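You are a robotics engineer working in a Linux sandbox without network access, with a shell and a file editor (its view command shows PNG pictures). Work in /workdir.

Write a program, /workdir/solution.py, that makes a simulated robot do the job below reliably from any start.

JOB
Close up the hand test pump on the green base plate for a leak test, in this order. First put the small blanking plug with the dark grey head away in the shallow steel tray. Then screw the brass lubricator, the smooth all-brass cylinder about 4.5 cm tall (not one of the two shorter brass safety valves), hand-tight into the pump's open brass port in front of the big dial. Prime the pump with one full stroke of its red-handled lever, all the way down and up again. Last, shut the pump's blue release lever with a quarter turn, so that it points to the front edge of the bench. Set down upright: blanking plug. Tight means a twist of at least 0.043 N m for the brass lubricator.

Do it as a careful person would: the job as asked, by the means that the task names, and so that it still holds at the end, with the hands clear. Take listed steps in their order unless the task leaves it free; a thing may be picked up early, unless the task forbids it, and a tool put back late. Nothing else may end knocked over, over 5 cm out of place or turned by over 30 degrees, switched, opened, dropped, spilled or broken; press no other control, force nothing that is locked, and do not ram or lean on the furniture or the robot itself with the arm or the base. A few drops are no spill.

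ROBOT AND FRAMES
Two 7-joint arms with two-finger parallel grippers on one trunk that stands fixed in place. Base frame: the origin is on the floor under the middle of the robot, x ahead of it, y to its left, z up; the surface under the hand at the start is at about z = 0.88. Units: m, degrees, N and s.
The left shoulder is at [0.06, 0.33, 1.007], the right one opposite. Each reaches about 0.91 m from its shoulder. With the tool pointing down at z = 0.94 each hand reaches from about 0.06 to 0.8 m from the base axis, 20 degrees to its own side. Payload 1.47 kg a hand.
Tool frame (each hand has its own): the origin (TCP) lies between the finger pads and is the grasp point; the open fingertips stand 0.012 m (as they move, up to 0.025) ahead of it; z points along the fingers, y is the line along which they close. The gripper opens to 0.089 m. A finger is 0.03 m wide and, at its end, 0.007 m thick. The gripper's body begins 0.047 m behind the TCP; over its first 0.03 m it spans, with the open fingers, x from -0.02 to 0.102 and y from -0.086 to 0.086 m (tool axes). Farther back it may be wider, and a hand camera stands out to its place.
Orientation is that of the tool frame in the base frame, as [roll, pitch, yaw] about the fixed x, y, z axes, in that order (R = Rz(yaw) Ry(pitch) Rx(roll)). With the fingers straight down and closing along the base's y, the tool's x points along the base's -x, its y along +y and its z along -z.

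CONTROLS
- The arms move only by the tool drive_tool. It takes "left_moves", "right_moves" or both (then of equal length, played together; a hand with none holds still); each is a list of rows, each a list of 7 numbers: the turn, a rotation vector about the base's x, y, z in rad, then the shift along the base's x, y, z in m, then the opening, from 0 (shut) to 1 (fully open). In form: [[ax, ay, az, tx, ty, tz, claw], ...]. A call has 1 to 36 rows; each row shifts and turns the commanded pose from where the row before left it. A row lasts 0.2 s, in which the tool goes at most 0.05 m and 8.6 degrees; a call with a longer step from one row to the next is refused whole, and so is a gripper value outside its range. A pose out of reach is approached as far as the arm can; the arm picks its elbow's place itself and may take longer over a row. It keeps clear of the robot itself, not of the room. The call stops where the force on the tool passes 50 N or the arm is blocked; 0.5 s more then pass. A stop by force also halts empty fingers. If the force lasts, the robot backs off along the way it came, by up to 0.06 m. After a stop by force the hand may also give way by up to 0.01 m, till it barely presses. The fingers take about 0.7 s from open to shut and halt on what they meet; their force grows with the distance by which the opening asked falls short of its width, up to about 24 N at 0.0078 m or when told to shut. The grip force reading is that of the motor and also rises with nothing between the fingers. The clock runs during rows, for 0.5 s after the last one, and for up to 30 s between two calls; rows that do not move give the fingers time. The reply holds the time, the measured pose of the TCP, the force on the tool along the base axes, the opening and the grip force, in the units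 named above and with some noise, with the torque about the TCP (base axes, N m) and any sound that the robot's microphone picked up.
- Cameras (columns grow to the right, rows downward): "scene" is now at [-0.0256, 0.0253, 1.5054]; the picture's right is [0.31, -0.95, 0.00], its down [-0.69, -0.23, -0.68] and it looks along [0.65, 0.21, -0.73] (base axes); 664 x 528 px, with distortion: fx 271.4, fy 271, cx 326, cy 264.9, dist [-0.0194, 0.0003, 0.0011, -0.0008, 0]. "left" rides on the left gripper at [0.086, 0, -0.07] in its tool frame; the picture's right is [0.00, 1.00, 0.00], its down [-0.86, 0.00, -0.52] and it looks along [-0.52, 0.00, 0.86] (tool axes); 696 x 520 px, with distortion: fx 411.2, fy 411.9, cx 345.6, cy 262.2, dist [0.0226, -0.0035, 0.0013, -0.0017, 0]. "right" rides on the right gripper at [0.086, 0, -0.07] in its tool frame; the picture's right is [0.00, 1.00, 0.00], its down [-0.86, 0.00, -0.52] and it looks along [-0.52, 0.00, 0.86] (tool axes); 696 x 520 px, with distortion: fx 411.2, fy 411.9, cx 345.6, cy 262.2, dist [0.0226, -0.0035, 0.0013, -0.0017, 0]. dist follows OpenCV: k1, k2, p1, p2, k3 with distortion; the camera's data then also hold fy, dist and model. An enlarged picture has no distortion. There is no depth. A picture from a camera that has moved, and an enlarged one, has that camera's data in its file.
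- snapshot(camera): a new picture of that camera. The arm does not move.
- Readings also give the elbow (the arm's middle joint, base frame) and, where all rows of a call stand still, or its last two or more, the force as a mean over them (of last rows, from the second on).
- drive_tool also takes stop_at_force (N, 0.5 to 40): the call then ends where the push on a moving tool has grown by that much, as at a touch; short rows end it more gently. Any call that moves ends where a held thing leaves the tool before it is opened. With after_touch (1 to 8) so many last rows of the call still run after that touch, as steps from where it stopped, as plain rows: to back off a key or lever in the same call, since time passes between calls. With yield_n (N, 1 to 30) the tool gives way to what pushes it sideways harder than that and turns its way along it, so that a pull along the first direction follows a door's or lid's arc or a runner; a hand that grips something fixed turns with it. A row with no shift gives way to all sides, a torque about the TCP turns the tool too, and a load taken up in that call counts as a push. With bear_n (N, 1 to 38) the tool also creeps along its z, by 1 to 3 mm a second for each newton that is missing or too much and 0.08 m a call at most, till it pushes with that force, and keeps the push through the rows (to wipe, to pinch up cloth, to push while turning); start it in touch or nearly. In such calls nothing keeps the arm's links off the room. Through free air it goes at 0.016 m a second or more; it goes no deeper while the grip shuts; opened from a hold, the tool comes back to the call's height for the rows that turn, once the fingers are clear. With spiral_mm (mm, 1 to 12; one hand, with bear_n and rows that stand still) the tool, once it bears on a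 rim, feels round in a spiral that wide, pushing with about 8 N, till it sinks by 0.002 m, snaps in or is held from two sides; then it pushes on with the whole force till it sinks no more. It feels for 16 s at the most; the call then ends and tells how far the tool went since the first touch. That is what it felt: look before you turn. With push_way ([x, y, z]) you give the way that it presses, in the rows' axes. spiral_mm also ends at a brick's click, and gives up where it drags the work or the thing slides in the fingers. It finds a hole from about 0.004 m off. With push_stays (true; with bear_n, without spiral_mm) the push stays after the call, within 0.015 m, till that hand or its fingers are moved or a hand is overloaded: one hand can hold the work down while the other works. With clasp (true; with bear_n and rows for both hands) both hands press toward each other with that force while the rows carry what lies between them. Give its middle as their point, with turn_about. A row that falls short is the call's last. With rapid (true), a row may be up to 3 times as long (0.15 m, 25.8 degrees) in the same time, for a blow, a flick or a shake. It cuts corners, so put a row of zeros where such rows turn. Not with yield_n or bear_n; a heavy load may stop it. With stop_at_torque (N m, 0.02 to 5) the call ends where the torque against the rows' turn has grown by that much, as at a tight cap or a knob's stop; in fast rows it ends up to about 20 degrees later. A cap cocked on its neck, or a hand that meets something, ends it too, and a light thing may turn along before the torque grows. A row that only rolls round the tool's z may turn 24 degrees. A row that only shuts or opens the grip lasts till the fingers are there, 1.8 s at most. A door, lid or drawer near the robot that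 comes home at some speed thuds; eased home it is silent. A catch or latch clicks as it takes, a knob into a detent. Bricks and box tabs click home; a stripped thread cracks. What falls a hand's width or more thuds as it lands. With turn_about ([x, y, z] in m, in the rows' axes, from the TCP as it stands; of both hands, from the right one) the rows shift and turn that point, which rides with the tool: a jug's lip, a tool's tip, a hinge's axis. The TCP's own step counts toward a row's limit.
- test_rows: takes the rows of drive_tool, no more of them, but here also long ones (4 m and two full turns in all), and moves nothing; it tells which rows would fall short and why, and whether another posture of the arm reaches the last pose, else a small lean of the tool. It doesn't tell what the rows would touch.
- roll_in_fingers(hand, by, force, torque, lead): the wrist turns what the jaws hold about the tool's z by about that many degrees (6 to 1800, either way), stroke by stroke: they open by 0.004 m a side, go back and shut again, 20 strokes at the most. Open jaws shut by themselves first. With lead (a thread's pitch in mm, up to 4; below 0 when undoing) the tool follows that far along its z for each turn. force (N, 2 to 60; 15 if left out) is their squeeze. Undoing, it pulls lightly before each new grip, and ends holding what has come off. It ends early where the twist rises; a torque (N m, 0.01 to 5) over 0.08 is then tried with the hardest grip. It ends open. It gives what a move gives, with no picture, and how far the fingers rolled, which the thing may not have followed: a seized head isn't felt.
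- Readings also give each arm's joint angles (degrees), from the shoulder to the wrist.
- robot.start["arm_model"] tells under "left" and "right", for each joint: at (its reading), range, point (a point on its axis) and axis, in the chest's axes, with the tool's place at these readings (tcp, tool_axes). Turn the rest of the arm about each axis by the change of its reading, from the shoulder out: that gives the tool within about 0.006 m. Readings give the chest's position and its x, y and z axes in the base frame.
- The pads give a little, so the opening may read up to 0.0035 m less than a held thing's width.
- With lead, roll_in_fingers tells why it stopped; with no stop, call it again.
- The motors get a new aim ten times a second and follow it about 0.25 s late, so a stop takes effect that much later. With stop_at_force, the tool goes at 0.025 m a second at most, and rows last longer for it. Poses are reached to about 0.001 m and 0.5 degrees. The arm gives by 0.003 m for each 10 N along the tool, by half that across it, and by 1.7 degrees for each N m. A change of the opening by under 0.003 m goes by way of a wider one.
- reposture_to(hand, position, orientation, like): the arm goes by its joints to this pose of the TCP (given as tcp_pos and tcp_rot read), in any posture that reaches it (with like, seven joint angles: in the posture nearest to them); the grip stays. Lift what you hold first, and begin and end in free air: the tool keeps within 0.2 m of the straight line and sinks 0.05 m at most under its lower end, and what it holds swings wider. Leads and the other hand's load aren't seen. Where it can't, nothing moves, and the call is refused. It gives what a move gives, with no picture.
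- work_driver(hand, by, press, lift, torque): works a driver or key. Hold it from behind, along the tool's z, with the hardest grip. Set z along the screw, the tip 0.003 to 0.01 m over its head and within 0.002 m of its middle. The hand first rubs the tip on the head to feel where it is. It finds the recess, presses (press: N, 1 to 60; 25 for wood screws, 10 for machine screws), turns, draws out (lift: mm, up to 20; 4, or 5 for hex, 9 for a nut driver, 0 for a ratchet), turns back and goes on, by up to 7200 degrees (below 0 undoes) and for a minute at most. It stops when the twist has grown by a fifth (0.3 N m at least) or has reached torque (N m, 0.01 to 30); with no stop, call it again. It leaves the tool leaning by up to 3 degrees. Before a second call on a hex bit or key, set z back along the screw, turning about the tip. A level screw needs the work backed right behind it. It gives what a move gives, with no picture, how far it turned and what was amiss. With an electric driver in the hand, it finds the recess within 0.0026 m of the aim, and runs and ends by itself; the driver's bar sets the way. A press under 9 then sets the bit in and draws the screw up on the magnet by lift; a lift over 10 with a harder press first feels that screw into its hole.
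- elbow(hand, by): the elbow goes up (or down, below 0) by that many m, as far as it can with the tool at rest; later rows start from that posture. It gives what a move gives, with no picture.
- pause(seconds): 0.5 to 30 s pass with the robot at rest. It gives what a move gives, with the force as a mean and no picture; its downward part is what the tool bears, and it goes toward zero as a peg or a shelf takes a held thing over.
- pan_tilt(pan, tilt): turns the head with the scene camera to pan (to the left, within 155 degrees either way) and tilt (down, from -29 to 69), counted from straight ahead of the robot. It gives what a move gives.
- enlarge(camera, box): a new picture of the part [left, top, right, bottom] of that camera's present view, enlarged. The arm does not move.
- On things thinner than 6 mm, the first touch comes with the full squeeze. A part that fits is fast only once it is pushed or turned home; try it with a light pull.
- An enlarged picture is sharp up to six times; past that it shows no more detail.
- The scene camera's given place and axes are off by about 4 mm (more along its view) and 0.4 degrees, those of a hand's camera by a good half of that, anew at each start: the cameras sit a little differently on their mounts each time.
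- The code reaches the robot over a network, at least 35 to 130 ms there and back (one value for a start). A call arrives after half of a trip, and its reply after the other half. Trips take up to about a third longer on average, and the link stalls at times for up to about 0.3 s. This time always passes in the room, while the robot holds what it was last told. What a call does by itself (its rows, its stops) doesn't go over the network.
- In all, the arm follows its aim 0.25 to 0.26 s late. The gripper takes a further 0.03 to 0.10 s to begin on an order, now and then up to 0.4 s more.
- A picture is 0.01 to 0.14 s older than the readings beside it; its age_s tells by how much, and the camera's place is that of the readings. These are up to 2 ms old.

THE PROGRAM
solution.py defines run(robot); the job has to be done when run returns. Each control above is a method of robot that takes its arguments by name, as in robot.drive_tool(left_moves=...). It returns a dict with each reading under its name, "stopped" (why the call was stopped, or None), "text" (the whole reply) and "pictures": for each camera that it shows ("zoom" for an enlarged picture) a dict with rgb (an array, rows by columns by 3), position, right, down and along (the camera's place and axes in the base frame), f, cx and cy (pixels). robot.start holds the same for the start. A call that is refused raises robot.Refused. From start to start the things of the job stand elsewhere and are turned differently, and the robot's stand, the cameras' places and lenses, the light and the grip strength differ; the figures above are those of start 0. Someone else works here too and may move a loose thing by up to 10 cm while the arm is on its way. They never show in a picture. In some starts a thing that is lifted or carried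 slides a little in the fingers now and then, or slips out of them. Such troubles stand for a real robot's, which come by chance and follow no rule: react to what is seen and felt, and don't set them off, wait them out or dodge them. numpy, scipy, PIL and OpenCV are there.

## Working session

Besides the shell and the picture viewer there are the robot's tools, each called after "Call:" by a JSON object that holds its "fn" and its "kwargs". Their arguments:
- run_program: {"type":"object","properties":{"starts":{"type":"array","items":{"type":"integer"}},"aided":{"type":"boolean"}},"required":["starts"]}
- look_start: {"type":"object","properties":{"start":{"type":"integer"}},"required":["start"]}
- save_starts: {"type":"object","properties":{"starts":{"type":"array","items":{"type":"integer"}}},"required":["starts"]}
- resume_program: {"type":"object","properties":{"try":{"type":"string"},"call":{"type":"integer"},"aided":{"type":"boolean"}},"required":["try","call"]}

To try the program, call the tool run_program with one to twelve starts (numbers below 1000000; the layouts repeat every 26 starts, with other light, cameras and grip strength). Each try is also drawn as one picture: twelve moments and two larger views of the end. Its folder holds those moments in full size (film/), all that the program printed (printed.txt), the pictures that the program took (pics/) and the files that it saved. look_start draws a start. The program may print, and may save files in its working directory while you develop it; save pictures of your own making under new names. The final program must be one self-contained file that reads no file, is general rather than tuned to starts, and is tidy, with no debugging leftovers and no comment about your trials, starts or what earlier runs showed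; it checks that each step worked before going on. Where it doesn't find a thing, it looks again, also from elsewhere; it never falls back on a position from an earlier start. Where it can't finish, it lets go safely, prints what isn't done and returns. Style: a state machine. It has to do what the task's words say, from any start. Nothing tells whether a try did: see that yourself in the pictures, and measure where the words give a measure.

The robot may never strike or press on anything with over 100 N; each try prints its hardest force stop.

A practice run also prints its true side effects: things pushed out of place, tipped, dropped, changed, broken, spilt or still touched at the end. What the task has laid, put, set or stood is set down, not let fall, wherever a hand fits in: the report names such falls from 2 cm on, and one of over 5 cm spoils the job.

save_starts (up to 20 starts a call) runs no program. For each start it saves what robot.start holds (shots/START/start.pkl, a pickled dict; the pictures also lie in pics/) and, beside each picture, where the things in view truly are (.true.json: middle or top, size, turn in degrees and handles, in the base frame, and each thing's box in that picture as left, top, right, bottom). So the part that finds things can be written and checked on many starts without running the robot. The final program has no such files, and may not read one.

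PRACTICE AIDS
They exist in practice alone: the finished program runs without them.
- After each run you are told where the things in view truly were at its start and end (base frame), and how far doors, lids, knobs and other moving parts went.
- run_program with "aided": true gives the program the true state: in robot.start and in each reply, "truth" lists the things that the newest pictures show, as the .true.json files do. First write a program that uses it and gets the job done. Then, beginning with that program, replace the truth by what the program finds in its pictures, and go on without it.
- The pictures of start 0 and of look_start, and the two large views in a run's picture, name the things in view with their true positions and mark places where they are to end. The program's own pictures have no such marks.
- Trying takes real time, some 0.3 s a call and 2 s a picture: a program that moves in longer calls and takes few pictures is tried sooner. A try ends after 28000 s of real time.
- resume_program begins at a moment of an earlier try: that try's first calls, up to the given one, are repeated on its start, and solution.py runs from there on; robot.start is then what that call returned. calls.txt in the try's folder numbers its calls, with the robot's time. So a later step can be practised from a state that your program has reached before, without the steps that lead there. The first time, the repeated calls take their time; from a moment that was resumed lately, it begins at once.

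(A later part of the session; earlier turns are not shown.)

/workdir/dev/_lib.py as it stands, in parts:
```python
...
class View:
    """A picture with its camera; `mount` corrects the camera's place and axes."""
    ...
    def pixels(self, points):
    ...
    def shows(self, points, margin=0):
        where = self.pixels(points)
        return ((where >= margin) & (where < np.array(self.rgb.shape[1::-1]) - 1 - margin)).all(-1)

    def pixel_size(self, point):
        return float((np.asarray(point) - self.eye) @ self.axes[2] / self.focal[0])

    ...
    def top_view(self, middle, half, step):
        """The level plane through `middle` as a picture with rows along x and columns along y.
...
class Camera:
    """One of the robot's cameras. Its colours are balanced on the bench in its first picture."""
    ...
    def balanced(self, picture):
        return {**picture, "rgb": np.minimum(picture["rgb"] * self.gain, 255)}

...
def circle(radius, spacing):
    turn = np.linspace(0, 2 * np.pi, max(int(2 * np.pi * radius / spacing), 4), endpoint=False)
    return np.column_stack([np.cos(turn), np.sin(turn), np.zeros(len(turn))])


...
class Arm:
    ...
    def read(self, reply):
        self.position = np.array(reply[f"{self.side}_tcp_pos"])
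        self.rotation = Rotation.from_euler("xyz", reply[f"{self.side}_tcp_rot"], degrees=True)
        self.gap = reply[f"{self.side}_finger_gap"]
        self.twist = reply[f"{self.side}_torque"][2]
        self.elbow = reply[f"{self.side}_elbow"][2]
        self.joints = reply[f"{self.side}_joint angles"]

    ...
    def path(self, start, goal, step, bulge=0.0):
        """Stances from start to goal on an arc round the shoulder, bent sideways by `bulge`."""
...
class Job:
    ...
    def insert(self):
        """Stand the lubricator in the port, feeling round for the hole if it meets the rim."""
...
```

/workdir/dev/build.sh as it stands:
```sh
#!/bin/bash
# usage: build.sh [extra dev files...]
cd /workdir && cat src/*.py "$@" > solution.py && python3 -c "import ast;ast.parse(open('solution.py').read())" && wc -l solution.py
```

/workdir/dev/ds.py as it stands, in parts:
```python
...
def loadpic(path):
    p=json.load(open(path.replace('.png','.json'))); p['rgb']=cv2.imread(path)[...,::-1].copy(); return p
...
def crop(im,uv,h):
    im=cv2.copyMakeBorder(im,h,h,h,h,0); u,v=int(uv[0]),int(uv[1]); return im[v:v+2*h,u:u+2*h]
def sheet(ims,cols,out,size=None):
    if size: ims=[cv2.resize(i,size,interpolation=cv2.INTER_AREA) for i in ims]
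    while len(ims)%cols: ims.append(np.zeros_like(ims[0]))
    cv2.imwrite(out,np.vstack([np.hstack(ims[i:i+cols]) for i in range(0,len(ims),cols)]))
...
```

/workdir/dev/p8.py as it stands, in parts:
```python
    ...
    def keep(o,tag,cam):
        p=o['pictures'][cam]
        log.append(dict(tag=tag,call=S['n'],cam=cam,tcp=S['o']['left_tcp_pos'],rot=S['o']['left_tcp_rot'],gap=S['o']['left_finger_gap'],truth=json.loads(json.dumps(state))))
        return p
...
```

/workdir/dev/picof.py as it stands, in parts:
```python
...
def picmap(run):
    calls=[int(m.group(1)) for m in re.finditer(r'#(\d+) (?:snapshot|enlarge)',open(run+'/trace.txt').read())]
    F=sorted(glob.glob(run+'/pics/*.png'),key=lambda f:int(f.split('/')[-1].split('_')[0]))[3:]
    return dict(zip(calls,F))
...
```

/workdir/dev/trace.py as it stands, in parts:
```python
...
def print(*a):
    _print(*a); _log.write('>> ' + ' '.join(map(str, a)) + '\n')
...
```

```bash
cd /workdir && sed -n 300,600p src/g_job.py; cat dev/trace.py dev/quick.py dev/drop.py dev/short.sh
```

```text
            return self.route()
        else:
            print(f"Setback: the {shape.name} was not where the fingers expected it.")
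            self.doubted.append(part.foot)
        hand.rise(0.05)
        return self.find_part

    def take_hold(self, part):
        """See that the part is between the fingers, grip it, and tell whether they have it."""
        hand, middle = self.left, part.point(self.shape.length / 2)
        hand.move(self.grasp.stance, within=0.001)
        view = hand.zoom(middle, 0.04)
        seen = refine(view, self.shape, part)
        error = seen.point(self.shape.length / 2) - middle
        if seen.score < 0.3 or np.linalg.norm(error) > 0.005:
            return False
        if not hand.grip(self.grasp.width):
            hand.set_gap(self.grasp.gap)
            return False
        hand.take(self.shape, part)
        hand.depth_error = error @ unit(middle - view.eye)
        return True

    def nudge(self):
        """Roll a wedged part towards open ground under the shut fingertips."""
        hand, part, crown = self.left, self.known[self.shape], self.grasp.stance
        points, blocks = part_points(self.shape, part), self.obstacles(self.shape.lowest(part))
        bare = unit(at_height(self.free_spot(part.foot) - part.foot, 0))

        def room(way):
            return sum(min(block.distance(points + 0.012 * way).min(), 0.02) for block in blocks) + 0.002 * way @ bare

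        if hand.feel(crown.shifted(-0.005 * UP), 2.5, 0.0015) and hand.position[2] < crown.position[2] + 0.004:
            way = max(map(heading, range(0, 360, 20)), key=room)
            hand.drive([[0, 0, 0, *(0.002 * way), 0]] * 11, bear_n=4)
        hand.rise(0.05)
        return self.find_part

    def route(self):
        """Choose where the held part goes: to its place if it can be stood there, else to bare bench."""
        if not self.delivery():
            return self.set_aside
        return self.put_in_tray if self.shape is PLUG else self.insert

    def roomy(self, stances):
        """Those of the stances that the left hand reaches and can open in."""
        hand, blocks = self.left, grounded(self.obstacles(TRAY_FLOOR_Z))
        points = hand_points(2 * self.shape.radius + 0.016)
        return (stance for stance in stances if hand.reaches(stance) and hand.reaches(stance.shifted(0.035 * UP))
                and clearance(points, [stance], blocks) > 0.008)

    def home_stance(self, foot_in_tool, pitch):
        """A stance that stands the plug near the tray's middle, or holds the lubricator over the port; or None."""
        if self.shape is PLUG:
            feet = [self.tray.place(along, 0, TRAY_FLOOR_Z) for along in (0, 0.015, -0.015, 0.03, -0.03)]
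            yaws = self.left.yaws(feet[0])
        else:
            feet, yaws = [self.pump.origin + 0.006 * UP], self.pump.yaw + np.arange(5, 230, 20)
        return next(self.roomy(Stance.bringing(foot_in_tool, foot, yaw, pitch) for foot in feet for yaw in yaws), None)

    def delivery(self):
        """The home stance for the part as it is held now, or None."""
        pitch = self.left.upright_pitch
        return None if pitch is None else self.home_stance(self.left.hold.foot, pitch)

    def aside_stance(self, place):
        """A stance that stands the held part at a place, or else lays it so that it can be stood up."""
        hand, shape, pitch = self.left, self.shape, self.left.upright_pitch

        def put(yaw):
            stance = Stance.bringing(hand.hold.point(shape.length / 2), place, yaw,
                                     self.grasp.end if pitch is None else pitch)
            return stance.shifted(UP * (BENCH_Z - shape.lowest(hand.hold.moved(stance.rotation, stance.position))))

        def handy(stance):
            ways = grasps(shape, hand.hold.moved(stance.rotation, stance.position), hand.yaws(place))
            return any(self.roomy(grasp.stance for grasp in islice(ways, 2)))

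        stances = list(self.roomy(map(put, hand.yaws(place))))
        if not stances:
            self.avoid_spot(place)
            raise Setback(f"there is no room to put the {shape.name} down there")
        return next(filter(handy, stances), stances[0])

    def set_down(self, stance, slack):
        """Lower the held part until it touches; let go, and say so, only if that is at the right height."""
        hand = self.left
        hand.move(stance.shifted(0.03 * UP), within=0.002)
        touched = hand.feel(stance.shifted(0.007 * UP), 2.5, 0.003) or hand.feel(stance.shifted(-slack * UP), 2.5)
        if not touched or hand.position[2] > stance.position[2] + slack:
            print(f"Setback: the {self.shape.name} did not touch down where it should.")
            hand.rise(0.02)
            return False
        self.known[self.shape] = hand.part
        hand.let_go()
        hand.rise(0.05)
        return True

    def set_aside(self):
        """Put the held part down on bare bench, to be taken anew."""
        place = self.free_spot(self.left.position)
        self.travel(self.left, self.aside_stance(place).shifted(0.03 * UP))
        if self.left.upright_pitch is not None:
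            self.left.see_hold()
        if not self.set_down(self.aside_stance(place), 0.012):
            self.avoid_spot(place)
            return self.set_aside
        return self.locate_tray if self.shape is PLUG else self.locate_port

    def put_in_tray(self):
        hand = self.left
        self.travel(hand, self.delivery().shifted(0.03 * UP))
        tray = find_tray(hand.camera.look(), self.tray.origin, 0.12)
        if tray.score > 0.4 and apart(tray.origin, self.tray.origin) > 0.012:
            print("Setback: the tray is not where it was.")
            self.tray = tray
            return self.route()
        stance = hand.see_hold() and self.delivery()
        if not stance:
            return self.set_aside
        self.travel(hand, stance.shifted(0.03 * UP))
        self.placed = self.set_down(stance, 0.007)
        return self.locate_tray if self.placed else self.set_aside

    # ----- the port

    def insert(self):
        """Stand the lubricator in the port, feeling round for the hole if it meets the rim."""
        hand = self.left
        self.travel(hand, self.delivery().shifted(0.006 * UP))
        for spiral in (4, 5, 6):
            over = hand.see_hold() and self.delivery()
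            if not over:
                break
            hand.move(over, within=0.0007)
            hand.feel(over.shifted(-0.015 * UP), 3)
            if hand.part.foot[2] > PORT_TOP_Z - 0.0035:
                hand.drive([[0] * 7] * 3, bear_n=5, spiral_mm=spiral, push_way=[0, 0, -1])
            if hand.part.foot[2] < PORT_TOP_Z - 0.0025 and apart(hand.part.foot, self.pump.origin) < 0.005:
                hand.let_go()
                self.known[LUBRICATOR] = Pose(at_height(self.pump.origin, PORT_SEAT_Z), UP, 1.0)
                if abs(over.pitch) < 15 and abs(over.yaw - self.pump.yaw) < 30:
                    return self.screw
                hand.rise(0.05)
                return self.straddle
            print("Setback: the lubricator did not go into the port.")
            hand.rise(0.012)
        return self.set_aside

    def stroke(self):
        """The stances of one turning stroke, within the room that the dial and the wrist leave."""
        centre = at_height(self.pump.origin, PORT_SEAT_Z + LUBRICATOR.length - MM)
        first, last = self.pump.yaw + 26, max(self.pump.yaw - 20, self.left.outward(centre) + 12)
        return [Stance(centre, yaw) for yaw in np.linspace(first, last, 12)]

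    def straddle(self):
        """Bring the open fingers down from above round the lubricator in the port."""
        hand, start = self.left, self.stroke()[0]
        hand.set_gap(2 * LUBRICATOR.radius + 0.016)
        self.travel(hand, start.shifted(0.05 * UP), within=0.0015)
        if not hand.feel(start, 4, 0.004):
            return self.screw
        print("Setback: the fingers met something on their way to the lubricator.")
        hand.rise(0.05)
        return self.find_part

    def screw(self):
        """Turn the lubricator in, stroke by stroke, until it is tight."""
        hand, width, stroke = self.left, 2 * LUBRICATOR.radius, self.stroke()
        snug, after = False, self.pick
        for _ in range(32):
            hand.set_gap(width + 0.011)
            hand.move(stroke[0], within=0.0012)
            if self.placed or not hand.grip(width):
                after = self.find_part
                break
            if snug:
                self.placed, snug = self.tighten(stroke[0]), False
            else:
                snug = hand.follow(stroke[1:], stop_at_torque=0.1)
        if not self.placed:
            print("Setback: the lubricator has not come tight.")
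        hand.set_gap(width + 0.016)
        hand.rise(0.06)
        return after

    def tighten(self, start):
        """Turn on in small steps, and tell whether the twist has come up to hand-tight."""
        hand = self.left
        rest = hand.mean_twist()
        for turn in range(2, 22, 2):
            hand.follow([Stance(start.position, start.yaw - turn)])
            twist = hand.mean_twist() - rest
            if twist > TIGHT:
                return True
        return twist > 0.7 * TIGHT

    # ----- the levers

    def see_from_right(self, measure, place, distance):
        """Measure a lever in the right camera's picture, looking from another side if need be."""
        hand = self.right
        self.park(self.left)
        for turn, farther in ((0, 0), (-25, 0.04), (-50, 0.08)):
            self.travel(hand, hand.facing(place, distance + farther, self.pump.yaw + turn), within=0.006)
            hand.set_gap(0.07)
            view = hand.camera.look()
            angle = measure(view, self.pump)
            if angle is not None:
                return view, angle
        raise GiveUp("a lever of the pump was not found")

    def on_handle(self, angle):
        return Stance(on_lever(self.pump, angle, 0.183, 0.0075), self.pump.yaw, 5 - angle)

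    def swing_lever(self, end):
        """Move the gripped pump lever to one of its ends, and tell whether its stop was felt there."""
        hand = self.right
        start = 5 - hand.stance.pitch
        way = np.sign(end - LEVER_TRAVEL / 2)
        if way * (end - start) > 6 and hand.follow(
                [self.on_handle(angle) for angle in np.arange(start + 2 * way, end - 3 * way, 2 * way)]):
            return False
        slowly = np.arange(5 - hand.stance.pitch + way / 2, end + 7 * way, way / 2)
        stopped = hand.follow([self.on_handle(angle) for angle in slowly], stop_at_force=8)
        return stopped and way * (5 - hand.stance.pitch - end) > -1.5 and hand.gap > 0.018

    def prime(self):
        """Take the red handle, and work the lever all the way down and up again."""
        hand, above = self.right, on_lever(self.pump, 0, 0.19)
        view, angle = self.see_from_right(lever_angle, above, 0.2)
        self.pump.yaw = pump_yaw(view, self.pump)
        grasp = self.on_handle(angle if angle > 4 else 0)
        hand.set_gap(0.05)
        hand.move(grasp.shifted(0.05 * UP), within=0.0015)
        worked = not hand.feel(grasp, 6, 0.004) and hand.grip(0.0235) and all(
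            self.swing_lever(end) for end in [0] * (angle > 4) + [LEVER_TRAVEL, 0])
        hand.let_go()
        hand.rise(0.05)
        if not worked or self.see_from_right(lever_angle, above, 0.2)[1] > 4:
            raise Setback("the pump lever did not make its full stroke")
        return self.step_done()

    def behind_blade(self, angle):
        """The stance in which the shut fingertips touch the blue lever when it is at this angle."""
        yaw = self.pump.yaw
        touch = (0.055 - 0.013 * angle / 90) * heading(yaw + 180 + angle) + 0.0065 * heading(yaw + 270 + angle)
        corner = FINGER_HALF_WIDTH * heading(yaw) - 0.007 * heading(yaw + 90)
        return Stance(self.pump.place(*RELEASE_PIVOT) + touch + corner + 0.013 * UP, yaw)

    def shut_release(self):
        """Push the blue lever round to its stop, until it is seen pointing to the front."""
        hand = self.right
        angle = self.see_from_right(release_angle, self.pump.place(-0.025, -0.2, RELEASE_PIVOT[2]), 0.19)[1]
        if angle < 3:
            self.park(hand)
            return self.step_done()
        start = self.behind_blade(angle + 18)
        hand.set_gap(0)
        hand.move(start.shifted(0.035 * UP), within=0.0015)
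        if not hand.feel(start, 6, 0.004):
            hand.follow([self.behind_blade(at) for at in np.arange(angle + 15, 20, -3)])
            hand.follow([self.behind_blade(at) for at in np.arange(20, -12, -1)], stop_at_force=6)
            hand.move(hand.stance.shifted(0.008 * heading(self.pump.yaw - 90)))
        hand.rise(0.05)
        return self.shut_release


def run(robot):
    job = Job(robot)
    try:
        job.run()
    except (GiveUp, robot.Refused) as reason:
        print(f"Stopping: {reason}.")
    finally:
        job.stand_down()
        for step, _, _ in job.agenda:
            print(f"Not done: {step}.")


# ======================= development tracing (not in the final file)
import time as _time, json as _json
_log = open('trace.txt', 'w', buffering=1)
def _fmt(x):
    if isinstance(x, Pose): return 'Pose(%s t%.0f h%.0f s%.2f)' % (np.round(x.foot, 4).tolist(), x.tilt, bearing(x.axis), x.score)
    if isinstance(x, Frame): return 'Frame(%s y%.1f s%.2f)' % (np.round(x.origin, 4).tolist(), x.yaw, x.score)
    if isinstance(x, Stance): return 'St(%s y%.0f p%.1f)' % (np.round(x.position, 4).tolist(), x.yaw, x.pitch)
    if isinstance(x, tuple) and x and isinstance(x[0], Grasp): return _fmt(x[0]) + ' way%d' % len(x[1])
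    if isinstance(x, Grasp): return 'Grasp(%s w%.3f rank %.1f)' % (_fmt(x.stance), x.width, x.rank)
    if isinstance(x, (list, tuple)): return '[' + ', '.join(map(_fmt, x[:3])) + ']'
    if isinstance(x, np.ndarray): return str(np.round(x, 4).tolist())
    if isinstance(x, float): return '%.3f' % x
    if callable(x): return getattr(x, '__name__', '?')
    return str(x)[:70]
def _wrap(owner, name, tag='  '):
    f = owner[name] if isinstance(owner, dict) else getattr(owner, name)
    def g(*a, **k):
        if tag == '': _log.write('== %s  call %d t %.0f\n' % (name, _S['n'], _S['t']))
        r = f(*a, **k)
        if tag: _log.write('%s%s -> %s\n' % (tag, name, _fmt(r)))
        return r
    g.__name__ = name
    owner.__setitem__(name, g) if isinstance(owner, dict) else setattr(owner, name, g)
_S = dict(n=0, t=0, truth={})
for _n in 'find_pump find_tray spot refine with_colours fit_mount pump_yaw lever_angle release_angle'.split(): _wrap(globals(), _n)
for _n in 'survey calibrate locate_port locate_tray find_part pick set_aside nudge straddle put_in_tray insert screw prime shut_release stand_down'.split(): _wrap(Job, _n, '')
for _n in 'inspect best_grasp free_spot aside_stance tighten swing_lever take_hold'.split(): _wrap(Job, _n)
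for _n in 'mean_twist'.split(): _wrap(Arm, _n)
_see = Arm.see_hold
def _see_hold(self):
    b = self.hold; ok = _see(self); a = self.hold; c = self.part.point(self.held.length / 2 + 0.0003); t = _S.get('now', {}).get('blanking plug' if self.held is PLUG else 'brass lubricator')
    _log.write('  HOLD %s slid %s lean %.1f->%.1f s%.2f tilt %.1f | truth err %s tilt %s\n' % (self.held.name[:5], np.round((a.point(self.held.waist) - b.point(self.held.waist)) * 1000, 1).tolist(), np.degrees(np.arctan2(b.axis[0], -b.axis[2])), self.upright_pitch or 0, a.score, self.part.tilt, t and np.round((c - t[0]) * 1000, 1).tolist(), t and t[1]))
    return ok
Arm.see_hold = _see_hold
class _Robot:
    def __init__(self, robot): self._r, self.start, self.Refused = robot, robot.start, robot.Refused
    def __getattr__(self, name):
        def call(**k):
            o = getattr(self._r, name)(**k); _S['n'] += 1; _S['t'] = o.get('t', _S['t'])
            if name == 'drive_tool':
                h = 'left' if 'left_moves' in k else 'right'
                opts = {a: b for a, b in k.items() if 'moves' not in a}
                _log.write('      #%d %s n%d %s p%s r%s g%.4f F%s J%s el%.2f %s %s %s\n' % (_S['n'], h[0], len(k[h + '_moves']), opts or '', o[h + '_tcp_pos'], o[h + '_tcp_rot'], o[h + '_finger_gap'], o[h + '_wrist_force'],
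                    np.round(o[h + '_joint angles']).astype(int).tolist(), o[h + '_elbow'][2], ('STOP ' + o['stopped'][:75]) if o['stopped'] else '', o.get('heard', ''), ['REACH ' + str(o[a]) for a in o if 'out of reach' in a] or ''))
            else: _log.write('    #%d %s %s %s\n' % (_S['n'], name, k, (o['left_elbow'], o['left_tcp_pos'], o['stopped']) if name == 'elbow' else ''))
            for t in o.get('truth', []):
                if t['name'] in ('blanking plug', 'brass lubricator', 'steel parts tray', 'pump lever', 'release lever') and 'centre' in t:
                    v = (t['centre'], t.get('tilt'), t.get('now'))
                    _S.setdefault('now', {})[t['name']] = v
                    old = _S['truth'].get(t['name'])
                    if old is None or np.abs(np.subtract(old[0], v[0])).max() > 0.0015 or abs((old[1] or 0) - (v[1] or 0)) > 1:
                        _S['truth'][t['name']] = v; _log.write('    TRUTH %s %s\n' % (t['name'], v))
            return o
        return call
_run, _print = run, print
def print(*a):
    _print(*a); _log.write('>> ' + ' '.join(map(str, a)) + '\n')
def run(robot):
    _run(_Robot(robot)); _print('calls', _S['n'], 't', _S['t'])

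# ======================= development: stop after the lubricator is in the port
def _quick(self):
    _log.write('== screw (quick) call %d\n' % _S['n'])
    self.left.set_gap(0.035); self.left.move(self.stroke()[0], within=0.0012)
    self.placed = self.left.grip(0.024); self.left.set_gap(0.04); self.left.rise(0.06)
    del self.agenda[1:]
    return self.find_part
Job.screw = _quick

# ======================= development: forced drops
_rng = np.random.default_rng()
_drops = dict(PLUG=1, LUB=1)
_follow = Arm.follow
_FRAC = (0.55, 1.0)
def _dropping(self, stances, **o):
    key = self.held and ('PLUG' if self.held is PLUG else 'LUB')
    if key and _drops[key] and len(stances) > 8 and not o and abs(self.stance.pitch) < 30:
        _drops[key] -= 1
        k = int(len(stances) * _rng.uniform(*_FRAC))
        _follow(self, stances[:max(k, 2)])
        ax = heading(_rng.uniform(0, 360)) * np.radians(_rng.uniform(4, 8))
        _log.write('   FORCED DROP at %d/%d %s\n' % (k, len(stances), np.round(self.position, 3)))
        rows = [[*ax, 0, 0, 0.004, 0]] * 3 + [[0] * 6 + [0.5]] * 2 + [[*-ax, 0, 0, -0.004, 0.5]] * 3 + [[0] * 7]
        return self.drive(rows)
    return _follow(self, stances, **o)
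Arm.follow = _dropping
#!/bin/bash
# short view of traces
for d in "$@"; do echo "#### $d"; grep -E '^(>>|== (nudge|straddle|set_aside|insert|put|screw|stand)|  (HOLD|tighten|inspect|best_grasp)|   FORCED)|REACH|elbow|spiral|TRUTH (blank|brass|steel)|STOP.*(blocked|passed|50)' $d/trace.txt | sed -E 's/^ +//; s/blanking //; s/brass lubricator/lub/; s/, None\)//' | cut -c1-150; done
```

```bash
cd /workdir && dev/build.sh && cat dev/ds.py dev/t_false.py dev/t_false2.py dev/picof.py; ls runs/022_start2 runs/022_start2/pics | head -30
```

```text
1651 solution.py
import json,glob,numpy as np,cv2,sys,os
def loadpic(path):
    p=json.load(open(path.replace('.png','.json'))); p['rgb']=cv2.imread(path)[...,::-1].copy(); return p
def dataset(run):
    L=[l for l in json.load(open(run+'/log.json')) if 'tag' in l]
    F=sorted(glob.glob(run+'/pics/*.png'))[3:]
    assert len(L)==len(F),(len(L),len(F))
    for l,f in zip(L,F): l['file']=f
    return L
def lib():
    import types
    src=''.join(open(f).read() for f in sorted(glob.glob('/workdir/src/*.py')))
    open('/workdir/dev/_lib.py','w').write(src)
    sys.path.insert(0,'/workdir/dev')
    import _lib; return _lib
def draw(S,view,shape,pose,scale=1,col=(0,255,0),im=None):
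    if im is None: im=cv2.resize(np.ascontiguousarray(view.rgb[...,::-1]).astype(np.uint8),None,fx=scale,fy=scale,interpolation=cv2.INTER_CUBIC)
    pts,t=shape.outline(shape.frame(pose,view.eye)[1],0.0012); ax=shape.frame(pose,view.eye)[0]
    for u,v in (view.pixels(pose.foot+pts@ax)+.5)*scale-.5: cv2.circle(im,(int(u*16),int(v*16)),14,col,-1,cv2.LINE_AA,4)
    return im
def crop(im,uv,h):
    im=cv2.copyMakeBorder(im,h,h,h,h,0); u,v=int(uv[0]),int(uv[1]); return im[v:v+2*h,u:u+2*h]
def sheet(ims,cols,out,size=None):
    if size: ims=[cv2.resize(i,size,interpolation=cv2.INTER_AREA) for i in ims]
    while len(ims)%cols: ims.append(np.zeros_like(ims[0]))
    cv2.imwrite(out,np.vstack([np.hstack(ims[i:i+cols]) for i in range(0,len(ims),cols)]))
def mount_of(S,run):
    f=run+'/mount.npy'
    if not os.path.exists(f):
        L=dataset(run); sv=[loadpic(l['file']) for l in L if l['tag'] in('survey','survey2','tray') or l['tag'].startswith('hover ')]
        np.save(f,S.fit_mount([sv[3]]+sv[:3]+sv[4:]))
    return np.load(f)
class _R:
    def __init__(s,start): s.start=start
_cams={}
def bview(S,f,cam=None):
    """balanced view of a run's or shot's picture"""
    d=os.path.dirname(f); p=loadpic(f)
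    cam=cam or os.path.basename(f)[4:-4]
    if cam=='zoom': cam='scene' if p['position'][2]>1.4 else 'left'
    if (d,cam) not in _cams: _cams[d,cam]=S.Camera(_R({'pictures':{cam:loadpic(d+f'/000_{cam}.png')}}),cam)
    return S.View(_cams[d,cam].balanced(p))
import sys,glob,re,ast,pickle,numpy as np,time
sys.path.insert(0,'dev'); from ds import *
L=lib(); np.set_printoptions(precision=3,suppress=True,linewidth=220)
out=[]
for d in sys.argv[2:]:
    tr=open(d+'/trace.txt').read().split('\n')
    mount=next((np.array(ast.literal_eval(l.split('->')[1])) for l in tr if 'fit_mount -> [' in l),np.zeros(6))
    zooms=sorted(glob.glob(d+'/pics/*_zoom.png')); k=-1; truth={}; jobs=[]; state=''
    for i,l in enumerate(tr):
        if l.startswith('=='): state=l.split()[1]
        m=re.search(r'TRUTH (blanking plug|brass lubricator) \((\[.*?\]), (\w+)',l)
        if m:
            truth[m[1]]=(np.array(ast.literal_eval(m[2])),m[3])
            if jobs and jobs[-1][2]>=i-3: jobs[-1][1].update(truth)
        if re.match(r'\s+#\d+ enlarge',l):
            k+=1
            if "'left'" in l and (state=='find_part' or '015' in d and state=='locate_tray'): jobs.append((zooms[k],dict(truth),i))
    seen=[]
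    for f,truth,_ in jobs:
        p=loadpic(f); key=np.r_[p['position'],np.array(p['along'])*0.1]
        if any(np.abs(key-s).max()<0.004 for s in seen): continue
        seen.append(key)
        bview(L,f); v=L.View(_c.balanced(p),mount) if (_c:=__import__('ds')._cams[os.path.dirname(f),'left']) else None
        for sh in (L.PLUG,L.LUBRICATOR):
            rough=L.spot(v,sh,lambda P:np.ones(len(P),bool),L.ANY_WAY)[:3]
            poses=[L.with_colours(v,sh,L.refine(v,sh,q)) for q in rough if q.score>max(0.15,0.6*rough[0].score)]
            for q in poses:
                if q.score>0.38: out.append((f,sh.name,q.foot,q.axis,q.score,truth,mount))
pickle.dump(out,open(sys.argv[1],'wb'))
import sys,pickle,numpy as np
sys.path.insert(0,'dev'); from ds import *
L=lib(); np.set_printoptions(precision=3,suppress=True,linewidth=220)
ims=[]; rows={}
for pk in sys.argv[1:]:
  for f,name,foot,axis,score,truth,mount in pickle.load(open(pk,'rb')):
    sh=L.PLUG if 'plug' in name else L.LUBRICATOR; q=L.Pose(foot,axis,score)
    t=truth.get('blanking plug' if sh is L.PLUG else 'brass lubricator')
    real=t is not None and L.apart(t[0],q.point(sh.length/2))<0.008
    if (f,name) not in rows or rows[f,name][0].score<score: rows[f,name]=(q,sh,real,mount)
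for (f,name),(q,sh,real,mount) in rows.items():
    txt='%s %s s%.2f t%.0f low%.0f'%('OK' if real else 'FALSE',name[:3],q.score,q.tilt,(sh.lowest(q)-0.88)*1000)
    print(f[5:].replace('/pics','')[:-9],txt,q.point(sh.length/2))
    if not real and q.score>0.42:
        v=L.View(loadpic(f),mount); im=crop(draw(L,v,sh,q),v.pixels(q.point(sh.length/2)),190).copy(); cv2.putText(im,txt[6:],(4,24),0,0.8,(0,255,255),2); ims.append(im)
if ims: sheet(ims[:24],6,'view/m.png',(260,260))
import re,glob,sys
def picmap(run):
    calls=[int(m.group(1)) for m in re.finditer(r'#(\d+) (?:snapshot|enlarge)',open(run+'/trace.txt').read())]
    F=sorted(glob.glob(run+'/pics/*.png'),key=lambda f:int(f.split('/')[-1].split('_')[0]))[3:]
    return dict(zip(calls,F))
if __name__=='__main__':
    M=picmap(sys.argv[1]); print(' '.join(M[int(c)] for c in sys.argv[2:]))
runs/022_start2:
calls.txt
film
film.png
pics
printed.txt
solution.py
trace.txt

runs/022_start2/pics:
112_scene.json
112_scene.png
113_left.json
113_left.png
114_right.json
114_right.png
117_scene.json
117_scene.png
118_zoom.json
118_zoom.png
119_zoom.json
119_zoom.png
121_left.json
121_left.png
124_left.json
124_left.png
126_left.json
126_left.png
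130_zoom.json
130_zoom.png
```

```bash
cd /workdir && dev/short.sh runs/022_start2 | head -120
```

```text
#### runs/022_start2
TRUTH plug ([0.397, 0.398, 0.895], 180
TRUTH steel parts tray ([0.584, 0.233, 0.891], 0
TRUTH lub ([0.621, 0.029, 0.906], 114
inspect -> Pose([0.3969, 0.3981, 0.911] t180 h-180 s0.75)
best_grasp -> Grasp(St([0.4028, 0.4157, 0.9136] y251 p-35.0) w0.022 rank 0.0) way1
== set_aside  call 25 t 215
TRUTH plug ([0.351, 0.47, 0.946], 108
TRUTH plug ([0.325, 0.474, 0.92], 90
TRUTH plug ([0.324, 0.476, 0.898], 90
TRUTH plug ([0.325, 0.476, 0.891], 90
inspect -> Pose([0.3297, 0.4904, 0.891] t90 h-106 s0.74)
best_grasp -> Grasp(St([0.3212, 0.4603, 0.9122] y74 p-35.0) w0.022 rank 0.0) way1
== set_aside  call 45 t 258
TRUTH plug ([0.28, 0.39, 0.891], 90
>> Setback: the plug slipped out of the fingers.
TRUTH plug ([0.274, 0.386, 0.891], 90
inspect -> Pose([0.2824, 0.3729, 0.8908] t89 h124 s0.61)
best_grasp -> Grasp(St([0.2736, 0.3857, 0.908] y124 p0.0) w0.022 rank 1.0) way1
== set_aside  call 57 t 281
TRUTH plug ([0.314, 0.469, 0.922], 90
TRUTH plug ([0.315, 0.468, 0.899], 90
TRUTH plug ([0.315, 0.469, 0.891], 90
inspect -> Pose([0.3107, 0.4537, 0.8903] t88 h74 s0.76)
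best_grasp -> Grasp(St([0.3192, 0.4835, 0.9125] y254 p-34.3) w0.022 rank 0.0) way1
== set_aside  call 76 t 320
TRUTH plug ([0.459, 0.494, 0.891], 90
>> Setback: the plug slipped out of the fingers.
inspect -> Pose([0.449, 0.4823, 0.8904] t88 h51 s0.66)
best_grasp -> Grasp(St([0.4554, 0.4971, 0.912] y141 p25.0) w0.031 rank 1.6) way1
== set_aside  call 90 t 351
TRUTH plug ([0.374, 0.525, 0.921], 90
TRUTH plug ([0.375, 0.525, 0.898], 90
TRUTH plug ([0.374, 0.525, 0.891], 90
inspect -> Pose([0.365, 0.5136, 0.8903] t88 h57 s0.66)
best_grasp -> Grasp(St([0.3821, 0.5395, 0.9125] y237 p-34.3) w0.022 rank 0.0) way1
TRUTH plug ([0.455, 0.555, 0.891], 90
>> Setback: the plug was not where the fingers expected it.
inspect -> None
inspect -> Pose([0.4431, 0.5449, 0.8904] t88 h43 s0.67)
best_grasp -> Grasp(St([0.4545, 0.5554, 0.9089] y133 p0.0) w0.031 rank 1.0) way1
TRUTH plug ([0.456, 0.553, 0.891], 90
== set_aside  call 121 t 414
TRUTH plug ([0.403, 0.583, 0.922], 90
TRUTH plug ([0.403, 0.583, 0.898], 90
TRUTH plug ([0.403, 0.583, 0.891], 90
inspect -> Pose([0.3961, 0.5704, 0.8903] t88 h62 s0.71)
best_grasp -> Grasp(St([0.4108, 0.5977, 0.9125] y242 p-34.3) w0.022 rank 0.0) way1
== set_aside  call 139 t 451
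TRUTH plug ([0.416, 0.6, 0.932], 11
TRUTH plug ([0.411, 0.599, 0.925], 2
HOLD blank slid [0.0, 0.0, 0.0] lean 54.0->54.0 s0.71 tilt 0.4 | truth err [-1.2, 0.5, 1.6] tilt 2
TRUTH plug ([0.411, 0.599, 0.901], 2
TRUTH plug ([0.411, 0.599, 0.896], 2
TRUTH plug ([0.411, 0.599, 0.895], 0
inspect -> Pose([0.4109, 0.5996, 0.88] t0 h0 s0.79)
best_grasp -> Grasp(St([0.4109, 0.5996, 0.92] y83 p0.0) w0.022 rank 0.0) way1
== put_in_tray  call 159 t 494
TRUTH plug ([0.376, 0.622, 0.891], 90
>> Setback: the plug slipped out of the fingers.
inspect -> Pose([0.3918, 0.6218, 0.891] t90 h178 s0.55)
best_grasp -> Grasp(St([0.3605, 0.623, 0.9122] y358 p-35.0) w0.022 rank 0.0) way1
== set_aside  call 174 t 523
TRUTH plug ([0.367, 0.639, 0.928], 38
TRUTH plug ([0.36, 0.625, 0.925], 0
#177 elbow {'hand': 'left', 'by': 0.2} ([0.1278, 0.5259, 1.2184], [0.3604, 0.6468, 0.941]
HOLD blank slid [0.0, 0.0, 0.0] lean 54.8->54.8 s0.55 tilt 0.3 | truth err [0.5, 0.3, 0.7] tilt 0
TRUTH plug ([0.36, 0.624, 0.903], 0
TRUTH plug ([0.36, 0.624, 0.896], 0
inspect -> Pose([0.3602, 0.6244, 0.88] t0 h0 s0.78)
best_grasp -> Grasp(St([0.3602, 0.6244, 0.92] y89 p0.0) w0.022 rank 0.0) way1
== put_in_tray  call 198 t 580
TRUTH plug ([0.577, 0.3, 0.928], 0
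TRUTH plug ([0.585, 0.233, 0.928], 0
HOLD blank slid [0.0, 0.0, 0.0] lean 0.1->0.1 s0.78 tilt 0.1 | truth err [0.1, -0.5, 0.4] tilt 0
TRUTH plug ([0.583, 0.232, 0.904], 0
TRUTH plug ([0.585, 0.233, 0.9], 0
inspect -> Pose([0.5855, 0.2335, 0.883] t0 h0 s0.78)
>> Done: plug stood in the tray.
inspect -> None
inspect -> None
inspect -> None
inspect -> None
inspect -> None
#237 elbow {'hand': 'left', 'by': 0.2} ([0.1739, 0.204, 1.2496], [0.5642, 0.0312, 0.9916]
inspect -> None
inspect -> None
inspect -> None
inspect -> None
inspect -> None
inspect -> None
inspect -> None
inspect -> None
>> Setback: the lubricator is not to be seen from here.
inspect -> None
inspect -> None
inspect -> None
inspect -> None
inspect -> None
inspect -> None
inspect -> None
inspect -> None
inspect -> None
inspect -> None
inspect -> None
inspect -> None
>> Setback: the lubricator is not to be seen from here.
inspect -> None
inspect -> None
inspect -> None
inspect -> None
inspect -> None
inspect -> None
inspect -> None
inspect -> None
inspect -> None
>> Setback: the lubricator is not to be seen from here.
inspect -> None
inspect -> None
inspect -> None
```

```bash
cd /workdir && cat > dev/t_free.py <<'EOF'
import sys,pickle,numpy as np
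sys.path.insert(0,'dev'); from ds import *
L=lib()
ims=[]
for d in sys.argv[1:]:
    f=sorted(glob.glob(d+'/pics/*_scene.png'))[1]
    cam=L.Camera(type('R',(),{'start':{'pictures':{'scene':loadpic(sorted(glob.glob(d+'/pics/*_scene.png'))[0])}}})(),'scene')
    v=L.View(cam.balanced(loadpic(f)))
    im,seen,pl=v.top_view(np.array([0.45,0.25,0.88]),0.6,0.002)
    im=np.ascontiguousarray(im[::-1,::-1,::-1]).astype(np.uint8)
    def px(p): return (int((0.85-p[1])/0.002),int((1.05-p[0])/0.002))
    for x in np.arange(0,1.01,0.1):
        cv2.putText(im,'%.1f'%x,(2,px([x,0])[1]),0,0.4,(0,255,255),1)
    for y in np.arange(-0.3,0.81,0.1):
        cv2.putText(im,'%.1f'%y,(px([0,y])[0],12),0,0.4,(0,255,255),1)
    for r in (0.29,0.45): cv2.circle(im,px([0.06,0.33]),int(r/0.002),(0,255,0),1)
    ims.append(im)
sheet(ims,2,'view/m.png')
EOF
python3 dev/t_free.py runs/018_start39 runs/017_start1 runs/017_start10 runs/021_start2
```

```text
(no output)
```

View /workdir/view/m.png

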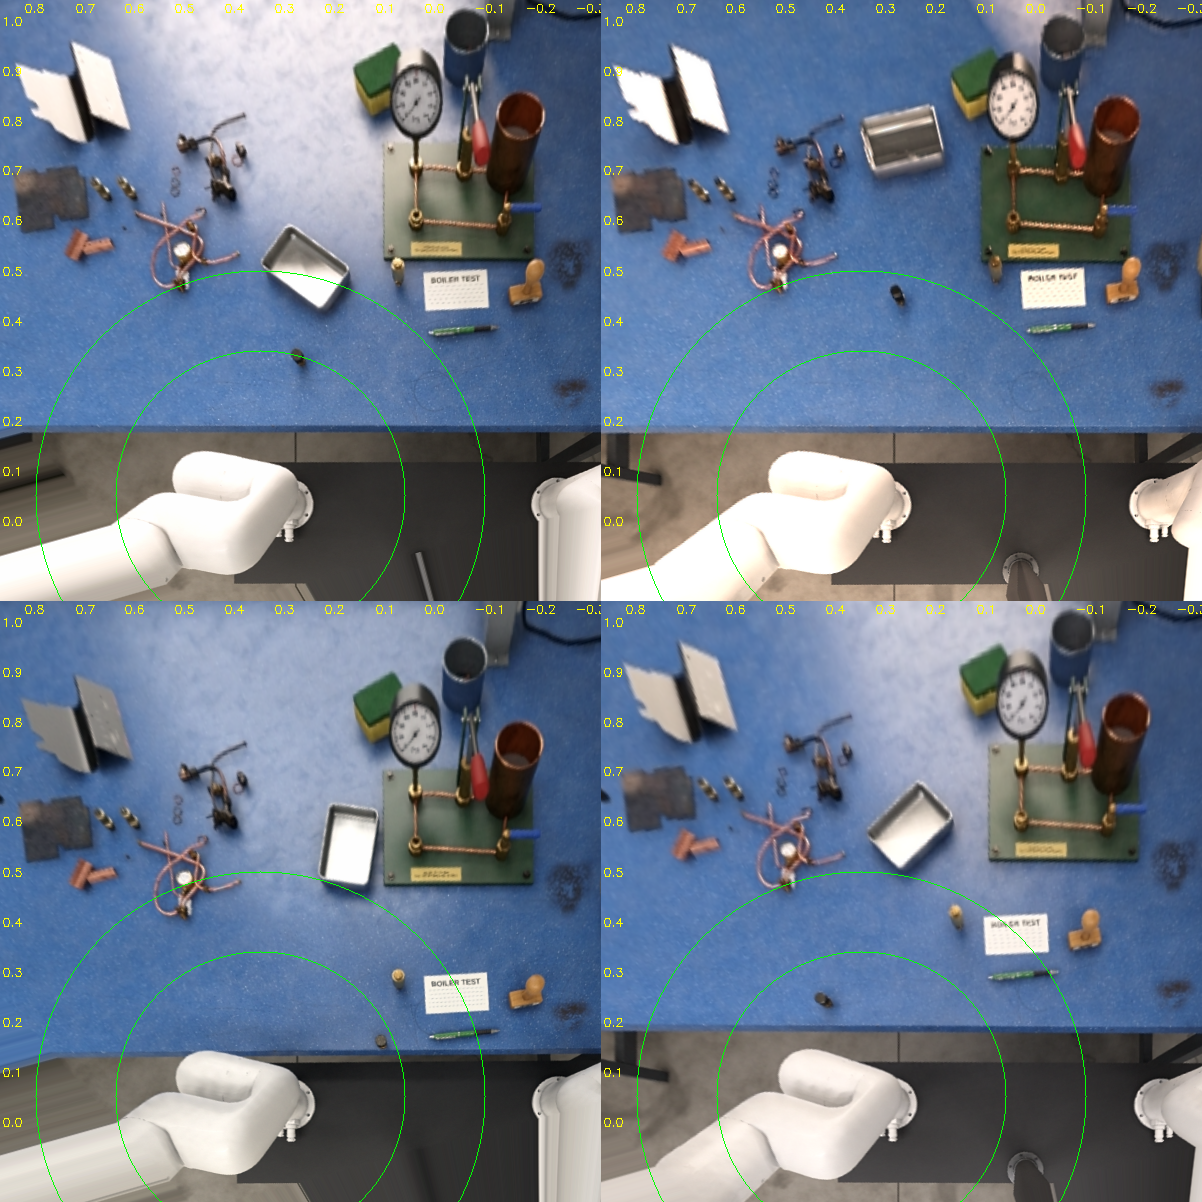

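```bash
cd /workdir && cat > dev/t_prop.py <<'EOF'
import sys,glob,re,ast,pickle,numpy as np,time
sys.path.insert(0,'dev'); from ds import *
from picof import picmap
L=lib(); np.set_printoptions(precision=3,suppress=True,linewidth=220)
d='runs/022_start2'
tr=open(d+'/trace.txt').read().split('\n')
mount=next((np.array(ast.literal_eval(l.split('->')[1])) for l in tr if 'fit_mount -> [' in l),np.zeros(6))
M=picmap(d)
cam=L.Camera(type('R',(),{'start':{'pictures':{'left':loadpic(d+'/pics/113_left.png')}}})(),'left')
T=np.array([0.621,0.029,0.906])
ims=[];keep=[]
for c,f in M.items():
    if c<215: continue
    p=loadpic(f)
    if p['position'][2]>1.4: continue
    v=L.View(cam.balanced(p),mount)
    if v.shows(T,20):
        im=crop(v.rgb[...,::-1].astype(np.uint8),v.pixels(T),int(0.045/v.pixel_size(T))).copy(); im=cv2.resize(im,(200,200))
        cv2.putText(im,'%d %s'%(c,f[-8:-4]),(3,15),0,0.5,(0,255,255),1); ims.append(im); keep.append(f)
print(len(ims)); sheet(ims[:36],6,'view/m.png')
pickle.dump((keep,mount),open('dev/prop.pkl','wb'))
EOF
python3 dev/t_prop.py; grep -n 'inspect -> Pose' runs/022_start2/trace.txt | tail -4; grep -n 'locate_port' -A12 runs/022_start2/trace.txt | grep -E 'find_pump|refine' | head
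```

```text
19
1043:  inspect -> Pose([0.6062, 0.0149, 0.9134] t111 h39 s0.61)
1089:  inspect -> Pose([0.3984, 0.1801, 0.8915] t88 h24 s0.63)
1140:  inspect -> Pose([0.4183, 0.1918, 0.88] t0 h0 s0.70)
1189:  inspect -> Pose([0.5952, 0.0138, 0.904] t0 h0 s0.75)
27-  find_pump -> Frame([0.5839, 0.0078, 0.908] y0.1 s0.20)
32-  refine -> Pose([0.5953, 0.0149, 0.902] t0 h0 s0.77)
1072-  find_pump -> Frame([0.5839, 0.0078, 0.908] y0.1 s0.20)
1075-  refine -> Pose([0.5956, 0.0152, 0.902] t0 h0 s0.89)
1081-  refine -> Pose([0.4079, 0.1848, 0.887] t106 h21 s0.40)
1083-  refine -> Pose([0.3998, 0.1807, 0.8891] t88 h24 s0.70)
1125-  find_pump -> Frame([0.5839, 0.0078, 0.908] y0.1 s0.20)
1128-  refine -> Pose([0.5954, 0.015, 0.902] t0 h0 s0.89)
1134-  refine -> Pose([0.4188, 0.1921, 0.8794] t1 h-155 s0.70)
1136-  refine -> Pose([0.4188, 0.1921, 0.8794] t1 h-156 s0.70)
```

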